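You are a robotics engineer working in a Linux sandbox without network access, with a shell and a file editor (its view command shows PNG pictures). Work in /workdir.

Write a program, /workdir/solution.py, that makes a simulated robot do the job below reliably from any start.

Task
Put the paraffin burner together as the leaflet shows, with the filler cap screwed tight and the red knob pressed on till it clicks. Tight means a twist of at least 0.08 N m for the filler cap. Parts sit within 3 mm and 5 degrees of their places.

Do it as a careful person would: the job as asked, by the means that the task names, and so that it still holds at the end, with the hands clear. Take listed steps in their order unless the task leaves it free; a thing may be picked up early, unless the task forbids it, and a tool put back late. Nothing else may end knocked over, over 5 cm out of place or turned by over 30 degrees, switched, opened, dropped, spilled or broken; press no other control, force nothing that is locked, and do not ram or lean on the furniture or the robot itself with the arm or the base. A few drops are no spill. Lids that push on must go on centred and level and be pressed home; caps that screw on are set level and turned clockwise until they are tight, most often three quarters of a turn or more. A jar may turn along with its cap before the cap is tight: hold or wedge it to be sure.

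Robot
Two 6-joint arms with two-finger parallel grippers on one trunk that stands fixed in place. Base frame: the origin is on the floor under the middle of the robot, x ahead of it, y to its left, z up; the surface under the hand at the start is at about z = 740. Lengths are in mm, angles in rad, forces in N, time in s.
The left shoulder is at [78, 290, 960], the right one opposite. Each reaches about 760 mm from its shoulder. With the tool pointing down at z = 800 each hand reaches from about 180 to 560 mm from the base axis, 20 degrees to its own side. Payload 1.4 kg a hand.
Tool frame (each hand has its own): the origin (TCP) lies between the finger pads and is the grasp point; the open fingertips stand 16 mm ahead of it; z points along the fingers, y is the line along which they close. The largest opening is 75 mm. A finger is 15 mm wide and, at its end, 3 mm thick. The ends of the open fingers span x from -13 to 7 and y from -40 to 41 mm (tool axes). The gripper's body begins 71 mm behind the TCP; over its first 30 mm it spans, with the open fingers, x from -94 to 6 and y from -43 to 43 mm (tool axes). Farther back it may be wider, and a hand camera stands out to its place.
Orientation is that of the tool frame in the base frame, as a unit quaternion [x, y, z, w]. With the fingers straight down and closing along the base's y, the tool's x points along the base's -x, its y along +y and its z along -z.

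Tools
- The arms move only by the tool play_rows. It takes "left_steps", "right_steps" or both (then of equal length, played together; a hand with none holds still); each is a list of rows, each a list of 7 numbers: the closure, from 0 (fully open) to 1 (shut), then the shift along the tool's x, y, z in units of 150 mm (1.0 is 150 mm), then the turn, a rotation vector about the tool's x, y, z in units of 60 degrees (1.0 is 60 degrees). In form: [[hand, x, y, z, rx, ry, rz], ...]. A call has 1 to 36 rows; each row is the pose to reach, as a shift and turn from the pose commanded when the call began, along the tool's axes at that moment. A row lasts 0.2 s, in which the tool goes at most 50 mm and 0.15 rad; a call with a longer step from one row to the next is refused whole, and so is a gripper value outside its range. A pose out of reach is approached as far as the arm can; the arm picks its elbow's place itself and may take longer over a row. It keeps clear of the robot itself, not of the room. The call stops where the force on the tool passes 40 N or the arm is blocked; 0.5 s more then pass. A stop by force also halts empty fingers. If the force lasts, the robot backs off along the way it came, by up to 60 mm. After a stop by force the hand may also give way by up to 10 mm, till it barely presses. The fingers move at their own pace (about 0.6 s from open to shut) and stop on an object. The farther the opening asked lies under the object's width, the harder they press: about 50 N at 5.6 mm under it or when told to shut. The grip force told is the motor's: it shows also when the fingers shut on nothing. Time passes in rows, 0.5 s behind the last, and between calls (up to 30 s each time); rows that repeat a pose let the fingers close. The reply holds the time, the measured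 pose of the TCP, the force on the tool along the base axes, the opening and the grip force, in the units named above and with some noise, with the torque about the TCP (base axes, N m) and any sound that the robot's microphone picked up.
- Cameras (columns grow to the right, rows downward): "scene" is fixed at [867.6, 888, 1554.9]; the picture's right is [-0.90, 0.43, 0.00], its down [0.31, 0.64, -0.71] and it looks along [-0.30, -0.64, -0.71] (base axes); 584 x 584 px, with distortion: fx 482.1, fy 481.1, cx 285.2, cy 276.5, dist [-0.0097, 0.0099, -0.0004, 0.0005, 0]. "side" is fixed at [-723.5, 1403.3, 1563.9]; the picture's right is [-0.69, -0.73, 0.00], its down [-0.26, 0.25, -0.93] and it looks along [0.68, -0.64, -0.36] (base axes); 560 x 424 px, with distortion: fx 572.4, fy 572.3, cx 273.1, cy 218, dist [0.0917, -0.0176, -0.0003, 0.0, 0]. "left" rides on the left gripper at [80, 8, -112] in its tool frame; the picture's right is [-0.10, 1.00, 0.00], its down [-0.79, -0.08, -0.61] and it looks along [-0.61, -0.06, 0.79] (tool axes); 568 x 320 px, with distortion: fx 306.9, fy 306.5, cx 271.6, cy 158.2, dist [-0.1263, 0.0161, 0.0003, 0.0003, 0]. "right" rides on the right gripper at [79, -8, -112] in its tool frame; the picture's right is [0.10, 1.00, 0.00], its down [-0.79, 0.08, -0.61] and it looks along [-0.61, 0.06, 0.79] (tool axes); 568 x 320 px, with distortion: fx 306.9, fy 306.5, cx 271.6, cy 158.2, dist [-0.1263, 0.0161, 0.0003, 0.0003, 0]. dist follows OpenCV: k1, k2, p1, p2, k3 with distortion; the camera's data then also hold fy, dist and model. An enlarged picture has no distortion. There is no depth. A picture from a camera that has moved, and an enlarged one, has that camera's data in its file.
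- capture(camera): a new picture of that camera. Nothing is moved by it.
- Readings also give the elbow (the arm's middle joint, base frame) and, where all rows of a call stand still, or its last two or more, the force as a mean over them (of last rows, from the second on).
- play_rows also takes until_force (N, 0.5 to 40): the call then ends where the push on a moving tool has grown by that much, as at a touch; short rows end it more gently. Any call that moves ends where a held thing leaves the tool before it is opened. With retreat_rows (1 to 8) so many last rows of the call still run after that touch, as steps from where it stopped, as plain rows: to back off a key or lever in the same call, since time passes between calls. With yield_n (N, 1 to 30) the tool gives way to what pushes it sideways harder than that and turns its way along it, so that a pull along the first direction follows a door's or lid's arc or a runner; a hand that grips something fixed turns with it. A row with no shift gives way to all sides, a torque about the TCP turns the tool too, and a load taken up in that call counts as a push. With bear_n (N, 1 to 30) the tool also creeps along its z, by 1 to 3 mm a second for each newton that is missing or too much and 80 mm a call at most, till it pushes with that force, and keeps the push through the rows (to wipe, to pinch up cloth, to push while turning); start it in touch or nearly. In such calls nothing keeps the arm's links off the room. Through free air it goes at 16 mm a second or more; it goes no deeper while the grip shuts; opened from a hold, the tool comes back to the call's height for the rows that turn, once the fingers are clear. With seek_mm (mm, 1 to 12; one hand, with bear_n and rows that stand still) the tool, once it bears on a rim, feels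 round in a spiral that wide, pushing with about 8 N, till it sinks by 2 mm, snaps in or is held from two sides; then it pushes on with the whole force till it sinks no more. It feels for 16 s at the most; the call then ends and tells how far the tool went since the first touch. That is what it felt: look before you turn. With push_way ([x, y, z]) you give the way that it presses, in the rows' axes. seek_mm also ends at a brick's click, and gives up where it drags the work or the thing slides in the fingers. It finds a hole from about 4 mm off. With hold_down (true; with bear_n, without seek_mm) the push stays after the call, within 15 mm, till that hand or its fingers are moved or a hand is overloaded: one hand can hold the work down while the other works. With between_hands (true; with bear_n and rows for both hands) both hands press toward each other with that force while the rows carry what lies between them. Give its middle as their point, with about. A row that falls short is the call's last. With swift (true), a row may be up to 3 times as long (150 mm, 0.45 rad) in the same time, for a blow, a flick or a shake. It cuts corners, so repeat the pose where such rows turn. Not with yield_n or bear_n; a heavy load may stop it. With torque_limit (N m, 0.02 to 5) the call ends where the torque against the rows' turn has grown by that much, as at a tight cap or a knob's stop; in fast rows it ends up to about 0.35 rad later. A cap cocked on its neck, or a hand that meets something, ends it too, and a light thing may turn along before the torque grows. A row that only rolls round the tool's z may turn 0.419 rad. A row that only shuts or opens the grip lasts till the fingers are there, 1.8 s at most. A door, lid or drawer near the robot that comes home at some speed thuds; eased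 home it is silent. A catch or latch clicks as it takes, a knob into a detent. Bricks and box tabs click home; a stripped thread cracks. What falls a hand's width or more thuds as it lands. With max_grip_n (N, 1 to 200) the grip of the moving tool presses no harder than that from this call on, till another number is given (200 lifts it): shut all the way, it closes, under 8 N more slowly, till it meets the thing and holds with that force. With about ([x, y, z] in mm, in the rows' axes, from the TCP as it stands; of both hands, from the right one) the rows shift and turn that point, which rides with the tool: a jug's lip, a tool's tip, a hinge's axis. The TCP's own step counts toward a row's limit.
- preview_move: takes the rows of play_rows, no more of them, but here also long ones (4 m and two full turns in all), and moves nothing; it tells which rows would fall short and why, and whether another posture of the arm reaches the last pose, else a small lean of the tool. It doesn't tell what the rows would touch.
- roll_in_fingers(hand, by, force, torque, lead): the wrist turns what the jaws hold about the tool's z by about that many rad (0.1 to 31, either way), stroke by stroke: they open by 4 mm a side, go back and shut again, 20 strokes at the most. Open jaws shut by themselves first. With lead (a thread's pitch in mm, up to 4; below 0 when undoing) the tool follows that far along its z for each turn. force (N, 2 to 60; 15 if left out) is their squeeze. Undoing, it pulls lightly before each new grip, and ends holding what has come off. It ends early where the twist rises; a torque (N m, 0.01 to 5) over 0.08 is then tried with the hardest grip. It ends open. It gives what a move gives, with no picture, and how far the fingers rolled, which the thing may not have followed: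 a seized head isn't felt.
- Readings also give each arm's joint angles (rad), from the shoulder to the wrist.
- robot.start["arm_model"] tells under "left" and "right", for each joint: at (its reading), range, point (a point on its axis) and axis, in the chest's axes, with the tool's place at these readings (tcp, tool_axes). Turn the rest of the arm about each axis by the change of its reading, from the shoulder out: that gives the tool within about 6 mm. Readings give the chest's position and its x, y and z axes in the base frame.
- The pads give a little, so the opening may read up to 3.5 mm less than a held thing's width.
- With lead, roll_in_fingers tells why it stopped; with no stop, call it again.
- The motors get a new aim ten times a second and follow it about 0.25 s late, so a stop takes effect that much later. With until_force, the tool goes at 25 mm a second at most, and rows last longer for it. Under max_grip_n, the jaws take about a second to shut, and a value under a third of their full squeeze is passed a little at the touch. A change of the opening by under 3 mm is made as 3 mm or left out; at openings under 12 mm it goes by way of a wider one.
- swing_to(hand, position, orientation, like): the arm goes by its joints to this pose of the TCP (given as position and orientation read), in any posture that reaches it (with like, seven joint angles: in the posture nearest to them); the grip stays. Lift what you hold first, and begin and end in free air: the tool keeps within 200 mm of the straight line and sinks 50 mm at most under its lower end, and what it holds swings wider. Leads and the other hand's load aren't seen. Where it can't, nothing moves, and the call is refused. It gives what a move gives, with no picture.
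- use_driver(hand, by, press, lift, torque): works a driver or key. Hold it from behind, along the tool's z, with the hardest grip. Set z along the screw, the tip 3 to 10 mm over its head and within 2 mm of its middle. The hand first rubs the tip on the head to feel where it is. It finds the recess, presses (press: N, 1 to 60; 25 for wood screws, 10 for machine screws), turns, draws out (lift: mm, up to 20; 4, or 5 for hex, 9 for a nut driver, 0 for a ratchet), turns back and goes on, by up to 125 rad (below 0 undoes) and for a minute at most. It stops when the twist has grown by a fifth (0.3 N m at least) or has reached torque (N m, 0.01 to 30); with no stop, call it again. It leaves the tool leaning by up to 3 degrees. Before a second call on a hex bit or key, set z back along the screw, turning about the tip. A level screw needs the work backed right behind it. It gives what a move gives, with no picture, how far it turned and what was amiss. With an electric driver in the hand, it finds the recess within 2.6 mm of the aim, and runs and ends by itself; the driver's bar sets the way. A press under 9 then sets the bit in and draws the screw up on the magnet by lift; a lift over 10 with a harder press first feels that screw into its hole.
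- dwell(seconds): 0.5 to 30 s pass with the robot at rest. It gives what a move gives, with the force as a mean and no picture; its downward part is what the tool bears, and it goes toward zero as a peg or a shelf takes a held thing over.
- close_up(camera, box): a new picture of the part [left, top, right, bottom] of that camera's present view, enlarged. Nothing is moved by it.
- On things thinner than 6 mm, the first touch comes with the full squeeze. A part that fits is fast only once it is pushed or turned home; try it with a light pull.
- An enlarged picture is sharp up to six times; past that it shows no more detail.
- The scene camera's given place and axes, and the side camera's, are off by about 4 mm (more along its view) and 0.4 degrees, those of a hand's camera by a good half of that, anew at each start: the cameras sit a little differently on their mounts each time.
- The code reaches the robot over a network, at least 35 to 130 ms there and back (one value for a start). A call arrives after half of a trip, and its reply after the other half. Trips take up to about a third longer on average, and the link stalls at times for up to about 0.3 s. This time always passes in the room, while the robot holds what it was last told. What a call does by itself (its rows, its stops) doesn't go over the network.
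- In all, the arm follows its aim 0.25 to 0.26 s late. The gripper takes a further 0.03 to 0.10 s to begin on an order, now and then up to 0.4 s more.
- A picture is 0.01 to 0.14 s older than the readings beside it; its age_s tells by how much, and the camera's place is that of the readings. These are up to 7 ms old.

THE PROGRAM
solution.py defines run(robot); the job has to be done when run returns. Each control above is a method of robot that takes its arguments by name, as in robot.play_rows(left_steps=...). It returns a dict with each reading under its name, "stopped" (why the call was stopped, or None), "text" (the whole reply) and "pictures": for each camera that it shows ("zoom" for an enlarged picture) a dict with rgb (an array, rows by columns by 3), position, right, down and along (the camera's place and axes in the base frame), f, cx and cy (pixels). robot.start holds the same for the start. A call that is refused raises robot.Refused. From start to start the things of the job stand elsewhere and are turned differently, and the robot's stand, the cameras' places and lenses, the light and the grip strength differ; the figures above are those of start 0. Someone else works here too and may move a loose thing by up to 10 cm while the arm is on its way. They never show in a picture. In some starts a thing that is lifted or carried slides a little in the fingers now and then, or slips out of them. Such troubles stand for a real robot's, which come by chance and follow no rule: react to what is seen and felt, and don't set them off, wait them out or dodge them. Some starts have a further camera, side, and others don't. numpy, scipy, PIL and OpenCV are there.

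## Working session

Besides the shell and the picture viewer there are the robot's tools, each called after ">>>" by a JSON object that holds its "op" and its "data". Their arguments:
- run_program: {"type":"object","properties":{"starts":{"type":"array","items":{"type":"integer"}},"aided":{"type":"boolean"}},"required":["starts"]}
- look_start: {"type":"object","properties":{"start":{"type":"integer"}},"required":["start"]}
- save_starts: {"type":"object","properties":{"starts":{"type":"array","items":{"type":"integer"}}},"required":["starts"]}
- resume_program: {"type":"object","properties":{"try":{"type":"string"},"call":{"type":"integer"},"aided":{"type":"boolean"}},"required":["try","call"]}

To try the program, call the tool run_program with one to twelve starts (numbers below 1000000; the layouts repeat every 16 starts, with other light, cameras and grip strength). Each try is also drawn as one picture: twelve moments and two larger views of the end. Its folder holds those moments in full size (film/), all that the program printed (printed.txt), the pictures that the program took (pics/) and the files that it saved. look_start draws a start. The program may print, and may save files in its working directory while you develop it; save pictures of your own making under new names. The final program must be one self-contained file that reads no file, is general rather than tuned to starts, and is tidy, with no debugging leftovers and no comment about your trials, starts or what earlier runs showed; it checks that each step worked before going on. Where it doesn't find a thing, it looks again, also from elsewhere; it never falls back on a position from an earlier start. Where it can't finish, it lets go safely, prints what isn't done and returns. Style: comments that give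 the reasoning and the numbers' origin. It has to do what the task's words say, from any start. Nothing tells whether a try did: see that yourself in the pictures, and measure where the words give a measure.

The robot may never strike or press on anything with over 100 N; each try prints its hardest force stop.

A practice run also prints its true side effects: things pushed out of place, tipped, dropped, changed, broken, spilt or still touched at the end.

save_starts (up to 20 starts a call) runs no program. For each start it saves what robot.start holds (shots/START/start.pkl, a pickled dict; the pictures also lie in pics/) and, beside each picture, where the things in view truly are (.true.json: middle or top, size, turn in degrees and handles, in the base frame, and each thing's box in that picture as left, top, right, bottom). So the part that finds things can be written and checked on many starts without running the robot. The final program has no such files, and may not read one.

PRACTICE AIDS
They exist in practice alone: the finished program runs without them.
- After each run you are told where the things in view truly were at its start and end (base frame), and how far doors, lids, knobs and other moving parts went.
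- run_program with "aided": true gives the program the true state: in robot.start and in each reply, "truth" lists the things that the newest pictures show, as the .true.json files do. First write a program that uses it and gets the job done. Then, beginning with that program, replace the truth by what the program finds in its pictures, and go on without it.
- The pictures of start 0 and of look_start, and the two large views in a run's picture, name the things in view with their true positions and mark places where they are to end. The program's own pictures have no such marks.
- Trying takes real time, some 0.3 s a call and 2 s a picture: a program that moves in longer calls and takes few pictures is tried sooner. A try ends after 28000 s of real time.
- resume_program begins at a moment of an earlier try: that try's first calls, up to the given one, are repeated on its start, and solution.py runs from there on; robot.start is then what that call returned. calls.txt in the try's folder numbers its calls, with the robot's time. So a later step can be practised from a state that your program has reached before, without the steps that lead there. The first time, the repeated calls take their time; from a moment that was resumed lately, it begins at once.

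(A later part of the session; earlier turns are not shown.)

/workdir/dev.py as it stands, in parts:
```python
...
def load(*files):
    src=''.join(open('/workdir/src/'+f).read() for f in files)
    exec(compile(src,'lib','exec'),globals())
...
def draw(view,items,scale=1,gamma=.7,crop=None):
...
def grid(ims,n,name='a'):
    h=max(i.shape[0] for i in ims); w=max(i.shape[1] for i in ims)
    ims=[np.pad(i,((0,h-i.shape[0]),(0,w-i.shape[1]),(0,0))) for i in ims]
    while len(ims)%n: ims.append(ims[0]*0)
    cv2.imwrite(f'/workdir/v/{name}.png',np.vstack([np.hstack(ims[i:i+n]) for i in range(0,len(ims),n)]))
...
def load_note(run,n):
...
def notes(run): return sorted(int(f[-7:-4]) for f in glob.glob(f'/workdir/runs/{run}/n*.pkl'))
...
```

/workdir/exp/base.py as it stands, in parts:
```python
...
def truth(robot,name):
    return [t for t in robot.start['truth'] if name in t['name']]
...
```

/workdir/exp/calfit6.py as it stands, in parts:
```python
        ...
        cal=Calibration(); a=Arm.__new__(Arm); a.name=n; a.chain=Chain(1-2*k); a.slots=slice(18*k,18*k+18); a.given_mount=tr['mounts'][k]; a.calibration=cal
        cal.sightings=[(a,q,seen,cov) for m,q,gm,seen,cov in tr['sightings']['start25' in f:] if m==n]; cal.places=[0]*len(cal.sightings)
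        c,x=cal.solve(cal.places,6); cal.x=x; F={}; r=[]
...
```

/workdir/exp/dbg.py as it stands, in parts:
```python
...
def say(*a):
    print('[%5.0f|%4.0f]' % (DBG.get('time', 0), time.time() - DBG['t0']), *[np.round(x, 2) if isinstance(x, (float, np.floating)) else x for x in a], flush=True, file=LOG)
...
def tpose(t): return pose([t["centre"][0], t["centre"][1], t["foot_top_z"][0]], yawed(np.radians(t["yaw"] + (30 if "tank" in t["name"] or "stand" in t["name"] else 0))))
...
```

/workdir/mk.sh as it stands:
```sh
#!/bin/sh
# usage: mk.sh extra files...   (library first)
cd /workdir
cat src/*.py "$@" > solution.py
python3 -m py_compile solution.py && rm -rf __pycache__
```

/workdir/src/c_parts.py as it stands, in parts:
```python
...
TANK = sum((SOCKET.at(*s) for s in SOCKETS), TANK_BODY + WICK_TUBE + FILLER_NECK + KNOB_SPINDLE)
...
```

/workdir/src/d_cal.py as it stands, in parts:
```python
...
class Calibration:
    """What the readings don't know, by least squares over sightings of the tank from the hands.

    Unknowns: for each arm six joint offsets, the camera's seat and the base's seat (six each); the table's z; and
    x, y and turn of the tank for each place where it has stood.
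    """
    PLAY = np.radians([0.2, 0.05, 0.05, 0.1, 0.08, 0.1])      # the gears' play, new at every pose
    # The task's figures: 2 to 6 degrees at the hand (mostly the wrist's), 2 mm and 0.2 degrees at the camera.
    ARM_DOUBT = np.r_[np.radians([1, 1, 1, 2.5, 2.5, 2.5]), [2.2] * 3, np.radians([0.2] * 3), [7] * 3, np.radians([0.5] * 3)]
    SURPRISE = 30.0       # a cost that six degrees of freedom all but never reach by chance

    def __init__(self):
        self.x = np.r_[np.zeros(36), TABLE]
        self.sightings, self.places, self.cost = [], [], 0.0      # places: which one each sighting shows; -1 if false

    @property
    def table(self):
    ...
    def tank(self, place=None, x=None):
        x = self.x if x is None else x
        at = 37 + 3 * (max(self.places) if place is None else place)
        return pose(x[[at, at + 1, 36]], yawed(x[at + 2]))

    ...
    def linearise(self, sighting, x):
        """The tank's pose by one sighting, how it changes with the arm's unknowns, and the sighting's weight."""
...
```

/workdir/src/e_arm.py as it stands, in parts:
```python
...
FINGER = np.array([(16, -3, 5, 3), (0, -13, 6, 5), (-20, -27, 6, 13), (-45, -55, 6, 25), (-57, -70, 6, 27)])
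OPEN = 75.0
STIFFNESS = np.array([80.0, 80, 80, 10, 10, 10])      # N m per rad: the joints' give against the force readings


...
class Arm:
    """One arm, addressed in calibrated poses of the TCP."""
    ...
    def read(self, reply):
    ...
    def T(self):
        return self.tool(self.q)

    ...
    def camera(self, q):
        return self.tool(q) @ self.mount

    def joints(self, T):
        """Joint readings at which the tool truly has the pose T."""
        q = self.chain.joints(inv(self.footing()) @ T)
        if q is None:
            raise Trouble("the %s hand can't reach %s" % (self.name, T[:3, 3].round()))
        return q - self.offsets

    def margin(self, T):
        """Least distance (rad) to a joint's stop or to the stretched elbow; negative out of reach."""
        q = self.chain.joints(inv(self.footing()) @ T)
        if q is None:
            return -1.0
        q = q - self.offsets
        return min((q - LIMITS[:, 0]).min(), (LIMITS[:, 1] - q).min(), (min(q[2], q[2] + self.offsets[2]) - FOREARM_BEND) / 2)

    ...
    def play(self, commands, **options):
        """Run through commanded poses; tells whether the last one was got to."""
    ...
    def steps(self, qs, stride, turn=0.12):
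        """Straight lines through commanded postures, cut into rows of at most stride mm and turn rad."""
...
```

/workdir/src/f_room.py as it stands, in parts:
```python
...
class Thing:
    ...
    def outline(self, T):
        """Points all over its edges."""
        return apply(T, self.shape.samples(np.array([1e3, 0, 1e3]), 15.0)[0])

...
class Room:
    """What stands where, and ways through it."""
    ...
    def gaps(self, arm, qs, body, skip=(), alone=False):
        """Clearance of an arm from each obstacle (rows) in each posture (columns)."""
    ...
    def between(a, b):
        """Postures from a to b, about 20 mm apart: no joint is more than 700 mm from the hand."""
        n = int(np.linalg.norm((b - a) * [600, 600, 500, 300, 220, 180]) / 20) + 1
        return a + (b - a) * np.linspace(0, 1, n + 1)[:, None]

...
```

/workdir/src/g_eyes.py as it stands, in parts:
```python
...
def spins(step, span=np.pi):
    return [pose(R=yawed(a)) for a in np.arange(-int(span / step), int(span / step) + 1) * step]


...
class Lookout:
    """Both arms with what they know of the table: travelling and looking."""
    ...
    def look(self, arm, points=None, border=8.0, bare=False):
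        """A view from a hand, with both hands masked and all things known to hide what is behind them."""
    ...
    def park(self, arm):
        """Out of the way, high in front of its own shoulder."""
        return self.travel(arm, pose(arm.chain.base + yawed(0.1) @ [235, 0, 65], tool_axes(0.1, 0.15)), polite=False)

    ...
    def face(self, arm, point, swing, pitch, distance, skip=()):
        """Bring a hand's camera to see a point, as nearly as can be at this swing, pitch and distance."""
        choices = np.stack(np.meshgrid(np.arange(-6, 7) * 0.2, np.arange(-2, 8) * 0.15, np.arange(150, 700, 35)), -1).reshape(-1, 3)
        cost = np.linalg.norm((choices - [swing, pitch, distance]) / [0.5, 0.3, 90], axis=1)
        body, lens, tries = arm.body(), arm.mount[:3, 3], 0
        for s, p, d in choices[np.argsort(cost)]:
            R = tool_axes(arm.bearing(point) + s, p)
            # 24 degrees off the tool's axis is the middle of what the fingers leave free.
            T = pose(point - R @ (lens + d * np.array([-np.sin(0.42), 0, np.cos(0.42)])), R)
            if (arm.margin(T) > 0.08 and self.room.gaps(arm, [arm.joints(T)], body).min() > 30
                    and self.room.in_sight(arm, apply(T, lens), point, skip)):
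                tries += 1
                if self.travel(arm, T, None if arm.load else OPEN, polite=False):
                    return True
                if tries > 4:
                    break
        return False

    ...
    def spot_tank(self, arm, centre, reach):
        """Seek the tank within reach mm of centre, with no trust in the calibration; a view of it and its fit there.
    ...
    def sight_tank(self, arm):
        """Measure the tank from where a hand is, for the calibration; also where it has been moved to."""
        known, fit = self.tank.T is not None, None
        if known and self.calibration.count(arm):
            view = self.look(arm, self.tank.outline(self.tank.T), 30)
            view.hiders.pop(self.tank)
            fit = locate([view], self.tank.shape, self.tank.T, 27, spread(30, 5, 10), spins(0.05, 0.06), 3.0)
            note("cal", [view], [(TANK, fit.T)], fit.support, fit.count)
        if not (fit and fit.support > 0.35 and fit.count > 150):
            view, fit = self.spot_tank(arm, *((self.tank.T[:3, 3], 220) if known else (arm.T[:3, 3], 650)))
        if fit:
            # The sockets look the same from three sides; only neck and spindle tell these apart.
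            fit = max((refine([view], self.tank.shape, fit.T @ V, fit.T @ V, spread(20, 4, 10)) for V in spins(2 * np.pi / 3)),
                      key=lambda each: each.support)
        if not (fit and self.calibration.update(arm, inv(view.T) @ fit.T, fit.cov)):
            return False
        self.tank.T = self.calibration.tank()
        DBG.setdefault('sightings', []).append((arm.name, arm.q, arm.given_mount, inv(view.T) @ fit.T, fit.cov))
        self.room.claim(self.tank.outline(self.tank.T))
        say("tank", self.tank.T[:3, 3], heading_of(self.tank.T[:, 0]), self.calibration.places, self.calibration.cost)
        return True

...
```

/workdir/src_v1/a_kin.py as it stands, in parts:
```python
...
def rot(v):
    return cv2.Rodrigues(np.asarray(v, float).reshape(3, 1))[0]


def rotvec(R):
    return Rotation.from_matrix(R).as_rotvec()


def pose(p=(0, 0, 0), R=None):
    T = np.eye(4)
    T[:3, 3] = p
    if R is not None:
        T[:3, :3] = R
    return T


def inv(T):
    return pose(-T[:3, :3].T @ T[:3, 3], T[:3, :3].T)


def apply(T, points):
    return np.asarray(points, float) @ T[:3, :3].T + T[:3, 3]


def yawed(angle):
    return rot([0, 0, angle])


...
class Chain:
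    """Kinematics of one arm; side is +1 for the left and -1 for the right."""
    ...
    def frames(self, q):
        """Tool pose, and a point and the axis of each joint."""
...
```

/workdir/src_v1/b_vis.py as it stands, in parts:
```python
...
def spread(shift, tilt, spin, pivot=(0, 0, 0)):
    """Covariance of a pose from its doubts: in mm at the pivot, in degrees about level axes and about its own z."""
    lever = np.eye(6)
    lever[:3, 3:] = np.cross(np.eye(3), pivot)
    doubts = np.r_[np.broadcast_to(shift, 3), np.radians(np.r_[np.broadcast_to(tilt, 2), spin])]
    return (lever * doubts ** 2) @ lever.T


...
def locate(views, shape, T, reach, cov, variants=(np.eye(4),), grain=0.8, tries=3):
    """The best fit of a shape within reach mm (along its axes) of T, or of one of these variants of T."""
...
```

View /workdir/runs/011_start22/film.png

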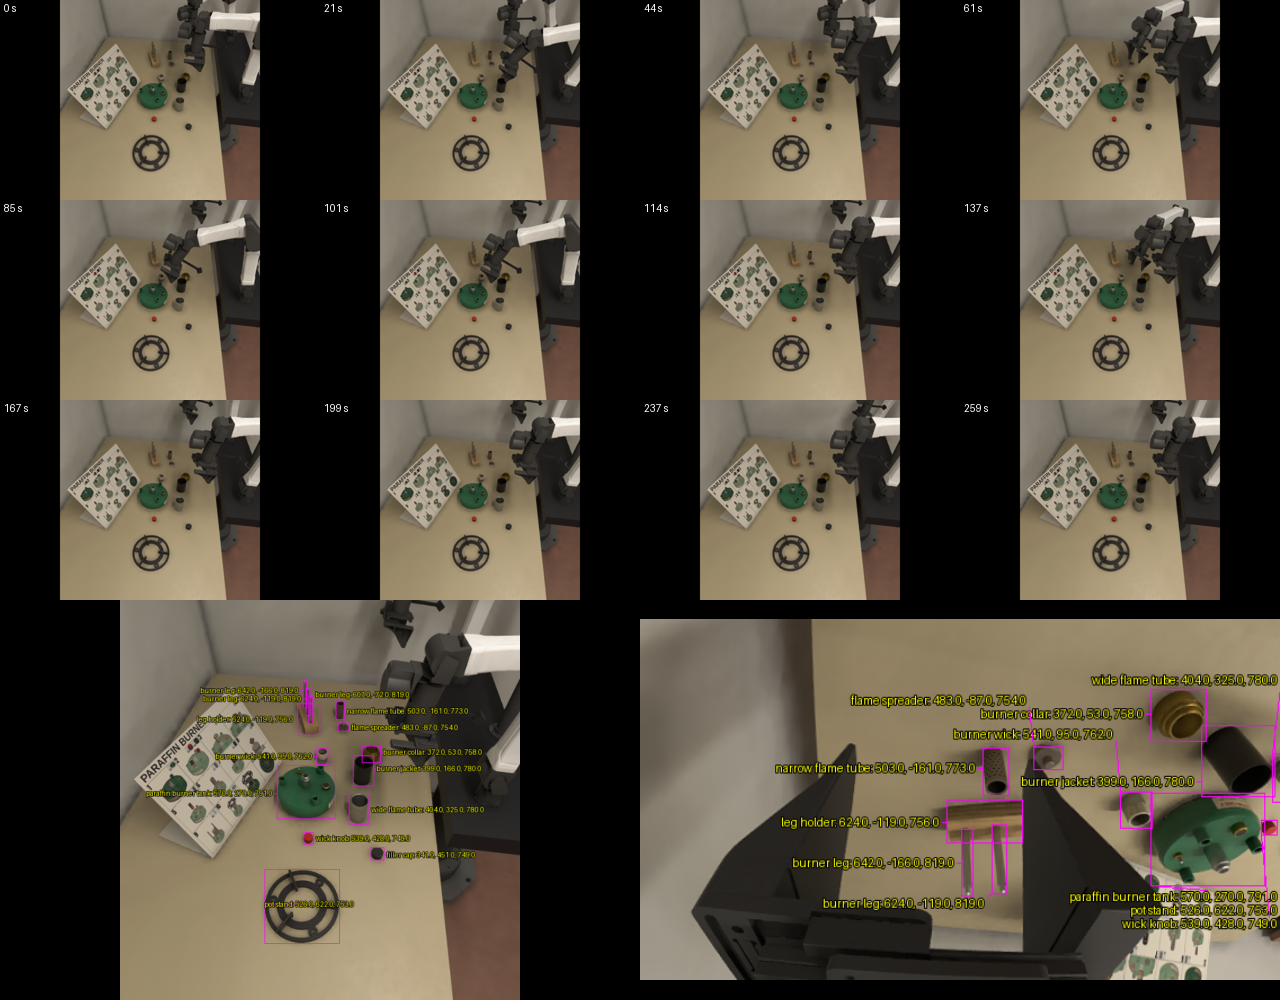

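```bash
cd /workdir && cat > /tmp/c4.py <<'E'
src=open('exp/calfit6.py').read(); exec(src[:src.index('sets=[]')])
tr=pickle.load(open('runs/011_start22/truth.pkl','rb'))
cal=Calibration(); a=Arm.__new__(Arm); a.name='right'; a.chain=Chain(-1); a.slots=slice(18,36); a.given_mount=tr['mounts'][1]; a.calibration=cal
cal.sightings=[(a,q,seen,cov) for m,q,gm,seen,cov in tr['sightings'] if m=='right']
cal.x=tr['x']; cal.places=[0,0,0,0,0,0,0,-1,1,2,2]; Tk=cal.tank()
for n,tag,q,r,J,cov in pickle.load(open('runs/011_start22/play.pkl','rb')):
    if n=='right':
        P=Tk@inv(pose(r[:3],rot(r[3:]))); cal.sightings.append((a,q,inv(a.camera(q))@P,cov))
cal.places=[0]*len(cal.sightings); cal.x=np.r_[np.zeros(36),740]
for si in cal.sightings:
    P=cal.linearise(si,cal.x)[0]; b=yawed(si[1][0]).T
    print(np.degrees(si[1]),P[:3,3],np.degrees(rotvec(P[:3,:3]@yawed(1.05))),'cam',si[2][:3,3])
E
python3 /tmp/c4.py; python3 - <<'E'
import pickle
s=pickle.load(open('/workdir/shots/6/start.pkl','rb')); print(s['text'][-900:])
E
```

```text
[47.8  48.97 42.67 53.78 90.45  0.99] [583.99 305.57 784.48] [ 4.38 -5.07  1.52] cam [  13.05 -102.51  416.4 ]
[ 38.75  56.61  26.64  60.34  72.22 -29.08] [614.35 293.13 788.81] [ 4.1  -6.73  0.37] cam [ -39.51 -146.46  399.08]
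[48.21 45.33 48.44 45.55 90.4  -1.18] [578.77 308.12 785.23] [ 4.42 -5.02  1.53] cam [  16.77 -147.59  393.11]
[ 55.34  58.59  26.95  54.39 100.    13.88] [593.77 304.16 786.28] [ 4.89 -4.76  0.69] cam [ -26.07 -141.35  375.13]
[49.55 56.06 32.8  50.37 91.61  0.73] [597.17 299.99 786.94] [ 4.63 -5.42  0.65] cam [ -11.97 -136.88  367.  ]
[49.25 54.09 35.76 48.75 91.21  0.24] [592.09 303.17 786.13] [ 4.58 -5.35  0.97] cam [  -4.13 -143.7   367.75]
[49.5  54.74 35.55 49.2  91.4   0.03] [594.15 300.52 786.2 ] [ 4.61 -5.27  0.76] cam [ -10.31 -134.48  368.69]
[49.18 54.34 35.   49.07 91.03 -0.18] [592.68 303.05 786.99] [ 4.66 -5.3   0.93] cam [  -4.72 -145.51  366.87]
[49.75 54.34 35.38 48.96 91.04  0.11] [591.94 303.64 786.84] [ 4.65 -5.36  0.96] cam [ -12.13 -142.99  367.21]
[50.29 54.35 36.4  48.45 91.05  0.13] [589.91 303.82 786.47] [ 4.65 -5.27  0.99] cam [ -18.52 -136.37  366.63]
[50.92 54.48 35.13 49.02 91.23  0.  ] [590.92 304.37 787.23] [ 4.71 -5.28  0.9 ] cam [ -25.69 -144.25  365.47]
[51.75 54.03 37.42 47.76 91.13  0.08] [586.27 306.08 787.22] [ 4.86 -5.11  1.15] cam [ -34.19 -135.42  364.44]
[51.1  54.39 35.25 48.91 91.07 -0.13] [593.6  301.99 786.21] [ 4.75 -5.17  0.66] cam [ -32.7  -146.82  364.79]
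[50.53 54.34 35.54 48.8  91.17  0.04] [593.32 301.63 787.18] [ 4.68 -5.3   0.69] cam [ -24.29 -143.27  365.41]
[49.95 54.59 35.35 49.01 91.03 -0.04] [594.48 300.95 786.39] [ 4.65 -5.3   0.7 ] cam [ -18.79 -140.68  366.73]
[49.43 54.63 34.61 49.43 91.05 -0.07] [596.2  300.22 786.53] [ 4.63 -5.33  0.69] cam [ -12.8  -144.44  367.34]
[48.43 54.39 35.65 48.71 91.02 -0.16] [595.23 300.05 786.07] [ 4.52 -5.39  0.77] cam [   1.36 -140.75  367.24]
[49.39 54.41 35.47 49.   90.98  0.01] [594.44 300.78 786.38] [ 4.61 -5.29  0.77] cam [ -11.34 -141.21  367.47]
[49.23 54.23 35.63 48.92 91.17  0.16] [592.35 302.76 785.38] [ 4.54 -5.28  0.97] cam [  -4.74 -142.86  368.24]
[49.27 54.3  35.42 49.15 90.96 -0.24] [594.88 300.83 787.01] [ 4.66 -5.32  0.78] cam [ -10.02 -141.51  368.31]
[49.16 54.34 35.3  49.34 91.25 -0.06] [592.45 302.72 785.64] [ 4.49 -5.35  0.95] cam [  -3.31 -141.61  369.49]
[49.07 53.97 35.83 48.86 91.15 -0.04] [592.53 302.86 785.38] [ 4.51 -5.33  0.95] cam [  -2.4  -144.42  368.89]
time: 0.0
left_position: [309.7, 241.6, 1022.6]
left_orientation: [0.0, 1.0, 0.007, -0.011]
left_contact_force: [-0.8, -0.4, -0.6]
left_moment: [0.01, 0.02, -0.03]
left_width: 75.0
left_grasp_force: 0.0
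left_joint angles: [0.201, 0.138, 0.0, 1.513, 1.515, 1.58, 0.201]
left_elbow: [114.9, 289.2, 1222.2]
right_position: [271.4, -43.6, 979.7]
right_orientation: [-0.001, 1.0, 0.006, 0.006]
right_contact_force: [-1.3, -0.5, 1.7]
right_moment: [-0.02, -0.02, 0.0]
right_width: 75.0
right_grasp_force: 0.0
right_joint angles: [0.787, 0.33, 0.0, 1.436, 1.356, 1.571, 0.785]
right_elbow: [135.1, -224.8, 1210.1]
chest position: [0.1, 0.2, 959.9]
chest axes: [[1.0, -0.0004, 0.0], [0.0004, 1.0, 0.0], [0.0, 0.0, 1.0]]
```

```bash
cd /workdir && cat > exp/e8.py <<'E'


def run(robot):
    job = Lookout(robot)
    arm = job.arms[1]
    T0 = tpose([t for t in robot.start['truth'] if 'tank' in t['name']][0])
    job.room.floor = 900
    job.park(job.arms[0]); job.park(arm)
    last = None
    for q in ([48.21, 45.33, 48.44, 45.55, 90.4, -1.18], [49.55, 56.06, 32.8, 50.37, 91.61, .73], [48.21, 45.33, 48.44, 45.55, 90.4, -1.18], [48.2, 35, 65, 38, 90, 0], [48.2, 20, 85, 30, 90, 0], [48.2, 0, 105, 25, 90, 0], [48.2, 35, 45, 60, 90, 0], [48.2, 45, 30, 66, 90, 0], [49.3, 54.3, 35.4, 49, 91, 0], [51.3, 54.3, 35.4, 49, 91, 0]):
        arm.play(arm.steps(Room.between(arm.q, np.radians(q))[1:], 20))
        for k in range(2):
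            qr = np.delete(arm.reply['right_joint angles'], 2)
            if last is None: view, fit = job.spot_tank(arm, T0[:3, 3], 200)
            else:
                view = job.look(arm, job.tank.outline(last), 50); fit = locate([view], TANK, last, 45, spread(30, 5, 10), spins(0.05, 0.06), 3.0)
            last = fit.T
            say(np.degrees(qr), np.degrees(arm.q - qr), arm.force, arm.reply['right_moment'], fit.T[:3, 3], np.degrees(rotvec(fit.T[:3, :3] @ T0[:3, :3].T)), fit.support)
            arm.read(robot.dwell(seconds=1.5))
        if q[1] in (56.06, 54.3): robot.close_up(camera='scene', box=[250, 0, 584, 334])
E
./mk.sh exp/dbg.py exp/e8.py
```

```text
(no output)
```

>>> {"op": "run_program", "data": {"starts": [22], "aided": true}}

```text
start 22: the program ran to its end; ended at 112 s after 59 calls; force stops 0; side effects: none; picture: runs/012_start22/film.png
truly, at the start (base frame, mm): paraffin burner tank middle [570.0, 270.0, 791.0], turned -90.0 degrees; burner wick middle [541.0, 95.0, 762.0], turned 83.0 degrees; burner collar middle [372.0, 53.0, 758.0], turned 122.0 degrees; narrow flame tube middle [503.0, -161.0, 773.0], turned 116.0 degrees; wide flame tube middle [404.0, 325.0, 780.0], turned 32.0 degrees; burner jacket middle [399.0, 166.0, 780.0], turned -163.0 degrees; flame spreader middle [483.0, -87.0, 754.0], turned -118.0 degrees; burner leg middle [607.0, -72.0, 819.0], turned -70.0 degrees; burner leg middle [624.0, -119.0, 819.0], turned -70.0 degrees; burner leg middle [642.0, -166.0, 819.0], turned -70.0 degrees; pot stand middle [526.0, 622.0, 753.0], turned 30.0 degrees; filler cap middle [341.0, 451.0, 749.0], turned 144.0 degrees; wick knob middle [539.0, 428.0, 749.0], turned 114.0 degrees; leg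 holder middle [624.0, -119.0, 756.0], turned -70.0 degrees
truly, at the end (base frame, mm): paraffin burner tank middle [570.0, 270.0, 791.0], turned -90.0 degrees; burner wick middle [541.0, 95.0, 762.0], turned 83.0 degrees; burner collar middle [372.0, 53.0, 758.0], turned 122.0 degrees; narrow flame tube middle [503.0, -161.0, 773.0], turned 116.0 degrees; wide flame tube middle [404.0, 325.0, 780.0], turned 32.0 degrees; burner jacket middle [399.0, 166.0, 780.0], turned -163.0 degrees; flame spreader middle [483.0, -87.0, 754.0], turned -118.0 degrees; burner leg middle [607.0, -72.0, 819.0], turned -70.0 degrees; burner leg middle [624.0, -119.0, 819.0], turned -70.0 degrees; burner leg middle [642.0, -166.0, 819.0], turned -70.0 degrees; pot stand middle [526.0, 622.0, 753.0], turned 30.0 degrees; filler cap middle [341.0, 451.0, 749.0], turned 144.0 degrees; wick knob middle [539.0, 428.0, 749.0], turned 114.0 degrees; leg holder middle [624.0, -119.0, 756.0], turned -70.0 degrees; burner leaflet middle [829.0, 301.0, 873.0], turned -106.0 degrees
```

```bash
cd /workdir && cut -c14-230 runs/012_start22/log.txt; ls runs/012_start22/pics | tail -8
```

```text
#1 spot tank 0.57 782
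[48.01 45.09 48.13 45.78 90.18 -1.2 ] [-0.09  0.08  0.14 -0.16  0.03  0.05] [4.4 2.8 1.3] [-0.04, 0.04, -0.03] [578.56 308.4  784.81] [ 4.42 -4.98  1.44] 0.57
[47.9  45.09 48.3  45.72 90.3  -1.09] [ 0.02  0.08 -0.03 -0.1  -0.08 -0.06] [-0.3 -0.8 -0.1] [-0.02, 0.0, -0.01] [578.66 308.45 784.7 ] [ 4.4  -4.98  1.4 ] 0.57
[49.39 55.69 32.77 50.19 91.1   0.29] [-0.04  0.1  -0.07  0.02 -0.07  0.02] [-3.7 -4.9 -2.3] [0.06, -0.02, 0.03] [595.78 301.42 786.05] [ 4.5  -5.44  0.6 ] 0.57
[49.39 55.69 32.77 50.19 91.1   0.29] [-0.05  0.02  0.04 -0.04 -0.09  0.02] [-0.9 -1.7  0.3] [0.01, 0.02, 0.0] [595.78 301.45 786.43] [ 4.53 -5.44  0.62] 0.57
[48.47 45.89 47.9  46.01 90.7  -0.69] [-0.05  0.05  0.09 -0.13 -0.08 -0.02] [5.9 5.  2.4] [0.0, 0.0, -0.03] [580.81 305.99 786.06] [ 4.54 -4.99  1.21] 0.55
[48.47 46.01 47.9  46.01 90.7  -0.69] [-0.05 -0.01  0.09 -0.12 -0.08 -0.02] [1.4 1.5 0.6] [-0.02, 0.01, -0.01] [580.53 305.67 785.34] [ 4.48 -4.93  1.21] 0.56
[48.41 35.81 64.23 38.79 90.3  -0.17] [-0.12  0.09 -0.04 -0.09 -0.04 -0.05] [3.4 4.  0.5] [-0.04, 0.0, 0.02] [580.01 306.47 788.42] [ 4.5  -5.01  1.12] 0.56
[48.3  35.92 64.23 38.79 90.3  -0.17] [-0.05  0.02 -0.07 -0.07 -0.08 -0.07] [1.  2.4 1.1] [-0.02, 0.01, 0.01] [580.15 306.04 787.97] [ 4.47 -4.96  1.18] 0.54
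[48.19 20.51 84.8  30.42 90.18  0.  ] [-0.01 -0.01  0.13 -0.28 -0.12 -0.  ] [3.  3.6 0.7] [-0.07, 0.03, 0.0] [581.47 306.93 794.8 ] [ 4.53 -5.09  0.99] 0.54
[48.3  20.51 85.03 30.19 90.3   0.  ] [-0.04  0.06 -0.07 -0.09 -0.15 -0.03] [ 0.6  1.3 -0.4] [0.02, 0.0, 0.05] [580.86 306.53 793.56] [ 4.35 -5.06  1.03] 0.53
[ 48.41   0.4  104.68  25.21  90.18   0.  ] [-0.09 -0.02  0.21 -0.1  -0.09  0.03] [2.3 2.4 1.7] [-0.04, 0.02, 0.01] [581.62 307.95 802.83] [ 4.26 -5.15  0.96] 0.56
[ 48.3    0.4  104.91  25.21  90.18   0.  ] [-0.01  0.04  0.   -0.09 -0.1   0.02] [0.8 0.5 0.2] [-0.03, 0.01, 0.0] [581.77 307.79 802.23] [ 4.22 -5.11  0.97] 0.55
[48.19 34.49 45.49 59.47 89.78 -0.11] [-0.04  0.08 -0.11  0.07  0.01  0.02] [-2.3 -4.6 -3.1] [0.09, -0.03, 0.0] [585.18 313.62 790.24] [ 4.33 -4.95  1.39] 0.6
[48.13 34.49 45.49 59.47 89.78 -0.11] [-0.04  0.08 -0.14  0.06 -0.01  0.03] [-0.5 -0.8  0.2] [0.01, 0.0, 0.0] [585.73 313.39 790.62] [ 4.38 -4.95  1.36] 0.6
[48.13 44.   31.4  64.97 89.78 -0.29] [-0.    0.06 -0.07  0.08 -0.07  0.16] [-4. -4. -4.] [0.01, -0.03, 0.03] [599.05 308.65 790.9 ] [ 4.51 -5.16  0.76] 0.6
[48.13 44.12 31.23 65.09 89.9  -0.11] [-0.02  0.04  0.06 -0.05 -0.11  0.05] [ 0.4 -0.6 -0.3] [-0.02, -0.01, 0.02] [599.98 308.15 791.51] [ 4.45 -5.35  0.82] 0.6
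[49.1  53.8  35.81 49.22 90.7  -0.17] [-0.09  0.14 -0.15 -0.06 -0.09 -0.05] [-4.5 -4.7 -1.9] [0.03, 0.0, 0.01] [592.48 302.51 785.26] [ 4.44 -5.31  0.77] 0.55
[48.99 53.8  35.7  49.22 90.7  -0.17] [ 0.01  0.1  -0.06 -0.05 -0.13 -0.07] [-1.2 -1.5  0. ] [0.0, 0.04, 0.0] [592.79 302.97 786.02] [ 4.54 -5.37  0.82] 0.57
[51.11 53.69 37.41 48.01 90.93  0.  ] [ 0.04  0.18 -0.22  0.06 -0.05 -0.03] [2.  2.8 0.2] [-0.04, 0.02, 0.0] [588.6  304.67 787.05] [ 4.72 -5.2   0.76] 0.56
[51.22 53.8  37.41 48.01 90.99  0.  ] [-0.    0.09 -0.24  0.09 -0.1  -0.02] [ 0.   0.1 -0.4] [0.02, 0.04, -0.03] [587.77 305.29 786.75] [ 4.71 -5.17  0.82] 0.56
070_zoom.json
070_zoom.png
072_zoom.json
072_zoom.png
074_zoom.json
074_zoom.png
077_zoom.json
077_zoom.png
```

```bash
cd /workdir && cat > exp/e8.py <<'E'


def run(robot):
    job = Lookout(robot)
    T0 = tpose([t for t in robot.start['truth'] if 'tank' in t['name']][0])
    job.room.floor = 900
    job.park(job.arms[0]); job.park(job.arms[1])
    last = {}
    def see(arm):
        if arm not in last: view, fit = job.spot_tank(arm, T0[:3, 3], 200)
        else:
            view = job.look(arm, job.tank.outline(last[arm]), 50); fit = locate([view], TANK, last[arm], 45, spread(30, 5, 10), spins(0.05, 0.06), 3.0)
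        last[arm] = fit.T
        return fit.T[:3, 3], np.degrees(rotvec(fit.T[:3, :3] @ T0[:3, :3].T))
    arm = job.arms[1]
    for q in ([48.2, 35, 65, 38, 90, 0], [48.2, 44, 45, 50, 90, 0], [48.2, 46, 41, 52, 90, 0], [48.2, 48, 37, 54, 90, 0], [48.2, 50, 33, 56, 90, 0], [48.2, 52, 29, 58, 90, 0], [48.2, 55, 23, 61, 90, 0],
              [30, 50, 33, 56, 60, -45], [30, 40, 53, 46, 60, -45], [62, 40, 53, 46, 105, 20], [62, 50, 33, 56, 105, 20], [48.2, 20, 33, 86, 90, 0], [48.2, 10, 53, 76, 90, 0]):
        arm.play(arm.steps(Room.between(arm.q, np.radians(q))[1:], 20))
        r = arm.reply
        say(np.degrees(arm.q).round(1), *see(arm), '| left', *see(job.arms[0]), r['chest position'], r['chest axes'][0], r['right_elbow'], (arm.chain.frames(arm.q)[1][2] - r['right_elbow']).round(1), r['right_joint angles'][2])
        robot.capture(camera='scene')
E
./mk.sh exp/dbg.py exp/e8.py
```

```text
(no output)
```

>>> {"op": "run_program", "data": {"starts": [22], "aided": true}}

```text
start 22: the program ran to its end; ended at 79 s after 58 calls; force stops 0; side effects: none; picture: runs/013_start22/film.png
truly, at the start (base frame, mm): paraffin burner tank middle [570.0, 270.0, 791.0], turned -90.0 degrees; burner wick middle [541.0, 95.0, 762.0], turned 83.0 degrees; burner collar middle [372.0, 53.0, 758.0], turned 122.0 degrees; narrow flame tube middle [503.0, -161.0, 773.0], turned 116.0 degrees; wide flame tube middle [404.0, 325.0, 780.0], turned 32.0 degrees; burner jacket middle [399.0, 166.0, 780.0], turned -163.0 degrees; flame spreader middle [483.0, -87.0, 754.0], turned -118.0 degrees; burner leg middle [607.0, -72.0, 819.0], turned -70.0 degrees; burner leg middle [624.0, -119.0, 819.0], turned -70.0 degrees; burner leg middle [642.0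, -166.0, 819.0], turned -70.0 degrees; pot stand middle [526.0, 622.0, 753.0], turned 30.0 degrees; filler cap middle [341.0, 451.0, 749.0], turned 144.0 degrees; wick knob middle [539.0, 428.0, 749.0], turned 114.0 degrees; leg holder middle [624.0, -119.0, 756.0], turned -70.0 degrees
truly, at the end (base frame, mm): paraffin burner tank middle [570.0, 270.0, 791.0], turned -90.0 degrees; burner wick middle [541.0, 95.0, 762.0], turned 83.0 degrees; burner collar middle [372.0, 53.0, 758.0], turned 122.0 degrees; narrow flame tube middle [503.0, -161.0, 773.0], turned 116.0 degrees; wide flame tube middle [404.0, 325.0, 780.0], turned 32.0 degrees; burner jacket middle [399.0, 166.0, 780.0], turned -163.0 degrees; flame spreader middle [483.0, -87.0, 754.0], turned -118.0 degrees; burner leg middle [607.0, -72.0, 819.0], turned -70.0 degrees; burner leg middle [624.0, -119.0, 819.0], turned -70.0 degrees; burner leg middle [642.0, -166.0, 819.0], turned -70.0 degrees; pot stand middle [526.0, 622.0, 753.0], turned 30.0 degrees; filler cap middle [341.0, 451.0, 749.0], turned 144.0 degrees; wick knob middle [539.0, 428.0, 749.0], turned 114.0 degrees
```

```bash
cd /workdir && cut -c14-260 runs/013_start22/log.txt
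```

```text
#1 spot tank 0.56 778
#2 spot tank 0.59 665
[48.1 34.3 65.5 38.3 90.1 -0. ] [578.35 307.87 787.46] [ 4.36 -5.01  1.36] | left [555.2  271.88 719.83] [ 0.36  4.09 -0.  ] [0.0, 0.1, 959.8] [1.0, 0.0, 0.0] [173.0, -174.1, 1178.0] [ 0.  -0.  -0.2] 0.0
[48.  43.1 46.4 48.9 89.8 -0.3] [580.77 309.64 785.73] [ 4.37 -4.97  1.39] | left [555.04 271.87 719.96] [ 0.33  4.12 -0.06] [0.0, 0.1, 959.8] [1.0, 0.0, 0.0] [194.0, -151.0, 1153.0] [ 0.1  0.1 -0.4] 0.0
[48.2 45.2 41.9 51.3 90.  -0.2] [586.81 308.11 787.59] [ 4.46 -5.2   1.13] | left [554.94 271.79 720.04] [ 0.3   4.12 -0.08] [0.0, 0.1, 959.8] [1.0, 0.0, 0.0] [198.0, -145.0, 1146.0] [ 0.6 -0.4 -0.3] 0.0
[48.  47.2 37.7 53.4 89.9 -0.4] [592.11 306.25 787.65] [ 4.44 -5.29  0.95] | left [554.99 271.85 720.  ] [ 0.32  4.11 -0.08] [0.0, 0.1, 959.8] [1.0, 0.0, 0.0] [202.9, -141.1, 1138.9] [ 0.1 -0.1  0.5] 0.0
[48.2 49.3 33.7 55.4 89.9 -0.3] [597.52 304.42 788.49] [ 4.44 -5.42  0.72] | left [555.09 271.82 719.92] [ 0.32  4.1  -0.08] [0.0, 0.1, 959.8] [1.0, 0.0, 0.0] [206.9, -136.0, 1132.1] [ 0.1  0.1 -0.1] 0.0
[48.  51.4 29.4 57.6 89.9 -0.4] [602.75 302.7  789.38] [ 4.44 -5.57  0.56] | left [554.96 271.79 720.02] [ 0.31  4.12 -0.09] [0.0, 0.1, 959.8] [1.0, 0.0, 0.0] [210.9, -132.1, 1125.1] [ 0.5  0.4 -0.4] 0.0
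[48.  53.9 24.5 60.  89.8 -0.3] [607.77 301.56 790.27] [ 4.48 -5.68  0.42] | left [554.96 271.79 720.01] [ 0.31  4.12 -0.09] [0.0, 0.1, 959.8] [1.0, 0.0, 0.0] [215.8, -127.1, 1116.1] [ 0.1  0.2 -0.1] 0.0
[ 30.1  49.7  34.   55.5  60.  -44.9] [618.13 289.19 785.44] [ 3.24 -7.41  0.17] | left [554.99 271.82 719.97] [ 0.32  4.11 -0.09] [0.0, 0.1, 959.8] [1.0, 0.0, 0.0] [251.9, -189.1, 1131.0] [ 0.4  0.5 -1.3] 0.0
[ 30.4  41.1  51.6  47.2  60.1 -44.6] [601.42 293.88 784.32] [ 3.25 -6.96  0.74] | left [554.96 271.85 719.99] [ 0.32  4.12 -0.08] [0.0, 0.1, 959.8] [1.0, 0.0, 0.0] [225.9, -202.0, 1158.9] [ 0.9 -0.1  0.2] 0.0
[ 61.8  40.1  53.2  45.9 104.7  19.8] [572.   315.85 789.38] [ 5.47 -3.75  1.29] | left [554.97 271.84 719.98] [ 0.32  4.12 -0.07] [0.0, 0.1, 959.8] [1.0, 0.0, 0.0] [150.0, -132.2, 1161.8] [ 0.  -0.6  0.3] 0.0
[ 61.8  49.6  33.4  55.6 104.5  19.6] [573.06 316.96 786.59] [ 5.37 -3.6   1.3 ] | left [555.05 271.82 719.92] [ 0.32  4.11 -0.07] [0.0, 0.1, 959.8] [1.0, 0.0, 0.0] [164.0, -104.9, 1131.0] [ 0.3 -0.9  0.8] 0.0
[48.4 20.9 32.1 83.3 90.2  0.1] [595.18 319.26 801.78] [ 4.31 -4.67  1.21] | left [554.98 271.78 719.97] [ 0.31  4.11 -0.09] [0.0, 0.1, 959.8] [1.0, 0.0, 0.0] [135.9, -215.2, 1207.1] [-0.3  0.2 -0.3] 0.0
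[48.2 10.7 52.3 76.3 90.1  0.1] [594.09 318.56 803.92] [ 4.33 -4.83  1.19] | left [555.06 271.81 719.89] [ 0.32  4.1  -0.08] [0.0, 0.1, 959.8] [1.0, 0.0, 0.0] [105.9, -248.0, 1219.0] [ 0.3 -0.2  0.3] 0.0
```

```bash
cd /workdir && cat > /tmp/c5.py <<'E'
exec(open('dev.py').read()); import re
T0=pose([570,270,740],yawed(np.radians(-60))); ch=Chain(-1)
for l in open('runs/013_start22/log.txt'):
    if '| left' not in l: continue
    g=[np.fromstring(x,sep=' ') for x in re.findall(r'\[([^\]]*)\]',l.split('| left')[0])[1:]]
    q,p,w=np.radians(g[0]),g[1],np.radians(g[2]); P=pose(p,rot(w)@T0[:3,:3]); F=T0@inv(P)
    T,pts,ax=ch.frames(q); Tt=F@T
    print(g[0],'tcp read',T[:3,3].round(),'true',Tt[:3,3].round(),'err',(Tt[:3,3]-T[:3,3]).round(1),'wrist err',(apply(F,pts[4])-pts[4]).round(1),'wrist',apply(F,pts[4]).round(),'cam',apply(Tt,[80,-8,-112]).round())
E
python3 /tmp/c5.py; ls runs/013_start22/pics | grep scene.png | tr '\n' ' '
```

```text
[48.1 34.3 65.5 38.3 90.1 -0. ] tcp read [426. 108. 987.] true [432.  90. 967.] err [  5.8 -18.2 -20.3] wrist err [ 18.3  -5.1 -12.3] wrist [ 392.   45. 1128.] cam [ 349.  -11. 1012.]
[48.  43.1 46.4 48.9 89.8 -0.3] tcp read [ 442.  125. 1006.] true [447. 106. 985.] err [  5.2 -18.7 -21.1] wrist err [ 17.6  -5.6 -13.2] wrist [ 408.   62. 1146.] cam [ 365.    6. 1031.]
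[48.2 45.2 41.9 51.3 90.  -0.2] tcp read [ 444.  129. 1009.] true [445. 112. 987.] err [  1.2 -17.2 -22.3] wrist err [ 14.5  -4.  -14.2] wrist [ 406.   67. 1149.] cam [ 363.   11. 1033.]
[48.  47.2 37.7 53.4 89.9 -0.4] tcp read [ 448.  131. 1012.] true [445. 115. 990.] err [ -2.9 -15.6 -22.4] wrist err [ 10.8  -2.6 -14.2] wrist [ 406.   70. 1151.] cam [ 363.   14. 1036.]
[48.2 49.3 33.7 55.4 89.9 -0.3] tcp read [ 448.  134. 1013.] true [441. 120. 990.] err [ -7.1 -14.3 -22.9] wrist err [  7.2  -1.5 -14.7] wrist [ 404.   75. 1152.] cam [ 361.   18. 1036.]
[48.  51.4 29.4 57.6 89.9 -0.4] tcp read [ 452.  135. 1014.] true [440. 122. 991.] err [-11.2 -12.9 -23.5] wrist err [  3.7  -0.2 -15.2] wrist [ 403.   77. 1153.] cam [ 360.   20. 1037.]
[48.  53.9 24.5 60.  89.8 -0.3] tcp read [ 453.  137. 1015.] true [438. 125. 991.] err [-15.3 -11.9 -23.9] wrist err [ -0.    0.8 -15.5] wrist [ 401.   80. 1153.] cam [ 358.   23. 1038.]
[ 30.1  49.7  34.   55.5  60.  -44.9] tcp read [ 540.   43. 1020.] true [523.  38. 996.] err [-17.   -5.1 -23.8] wrist err [  1.6   3.2 -14.8] wrist [ 500.  -43. 1146.] cam [ 510.  -97. 1022.]
[ 30.4  41.1  51.6  47.2  60.1 -44.6] tcp read [ 521.   36. 1008.] true [515.  26. 987.] err [ -6.   -9.6 -21.8] wrist err [ 10.7  -0.9 -13.3] wrist [ 492.  -54. 1137.] cam [ 501. -108. 1014.]
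[ 61.8  40.1  53.2  45.9 104.7  19.8] tcp read [ 350.  183. 1000.] true [360. 163. 976.] err [  9.9 -19.6 -23.8] wrist err [ 19.1  -3.5 -15.7] wrist [ 309.  125. 1136.] cam [ 259.   80. 1018.]
[ 61.8  49.6  33.4  55.6 104.5  19.6] tcp read [ 360.  201. 1014.] true [370. 182. 990.] err [  9.6 -19.9 -24. ] wrist err [ 18.3  -4.  -16. ] wrist [ 317.  142. 1149.] cam [ 268.   97. 1031.]
[48.4 20.9 32.1 83.3 90.2  0.1] tcp read [ 331.    5. 1198.] true [ 334.   -8. 1179.] err [  2.6 -12.5 -19.1] wrist err [ 14.1   0.2 -10.8] wrist [ 290.  -57. 1338.] cam [ 250. -110. 1219.]
[48.2 10.7 52.3 76.3 90.1  0.1] tcp read [ 316.  -14. 1173.] true [ 318.  -28. 1156.] err [  2.5 -13.4 -17.7] wrist err [ 14.8  -0.5 -10.2] wrist [ 280.  -71. 1318.] cam [ 236. -128. 1203.]
000_scene.png 013_scene.png 017_scene.png 021_scene.png 025_scene.png 029_scene.png 033_scene.png 037_scene.png 041_scene.png 045_scene.png 050_scene.png 054_scene.png 059_scene.png 063_scene.png 
```

```bash
cd /workdir && python3 - <<'E'
p='/workdir/src/g_eyes.py'; s=open(p).read()
s=s.replace("key=lambda each: each.support)","key=lambda each: (each.support - 0.3) * each.count)")
s=s.replace("if (arm.margin(T) > 0.08 and self.room.gaps(","if (arm.margin(T) > 0.08 and arm.joints(T)[2] > BENT and self.room.gaps(")
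open(p,'w').write(s)
p='/workdir/src/e_arm.py'; s=open(p).read()
s=s.replace("OPEN = 75.0\n","OPEN = 75.0\nBENT = 0.85       # with the elbow straighter than this (rad) the hand can be 20 mm from where it is read\n")
open(p,'w').write(s)
p='/workdir/src/d_cal.py'; s=open(p).read()
s=s.replace("[0.2, 0.05, 0.05, 0.1, 0.08, 0.1]","[0.16, 0.04, 0.04, 0.06, 0.06, 0.06]").replace("[1, 1, 1, 2.5, 2.5, 2.5]), [2.2] * 3","[0.8] * 3 + [2.5] * 3), [2.5] * 3").replace("[7] * 3","[8] * 3")
open(p,'w').write(s)
E
cat > /tmp/al.py <<'E'
exec(open('dev.py').read())
run=sys.argv[1]; ims=[]
for n in notes(run):
    tag,V,items,rest=load_note(run,n)
    if tag!='album': continue
    v=V[0]; im=draw(v,[]); im[v.free==0]=im[v.free==0]//2+np.array([40,0,0],np.uint8); im=np.ascontiguousarray(im[::-1,::-1]); cv2.putText(im,str(n),(5,20),0,.6,(0,0,255),2); ims.append(cv2.resize(im,None,fx=.8,fy=.8,interpolation=cv2.INTER_AREA))
grid(ims,4)
E
python3 /tmp/al.py 011_start20
```

```text
(no output)
```

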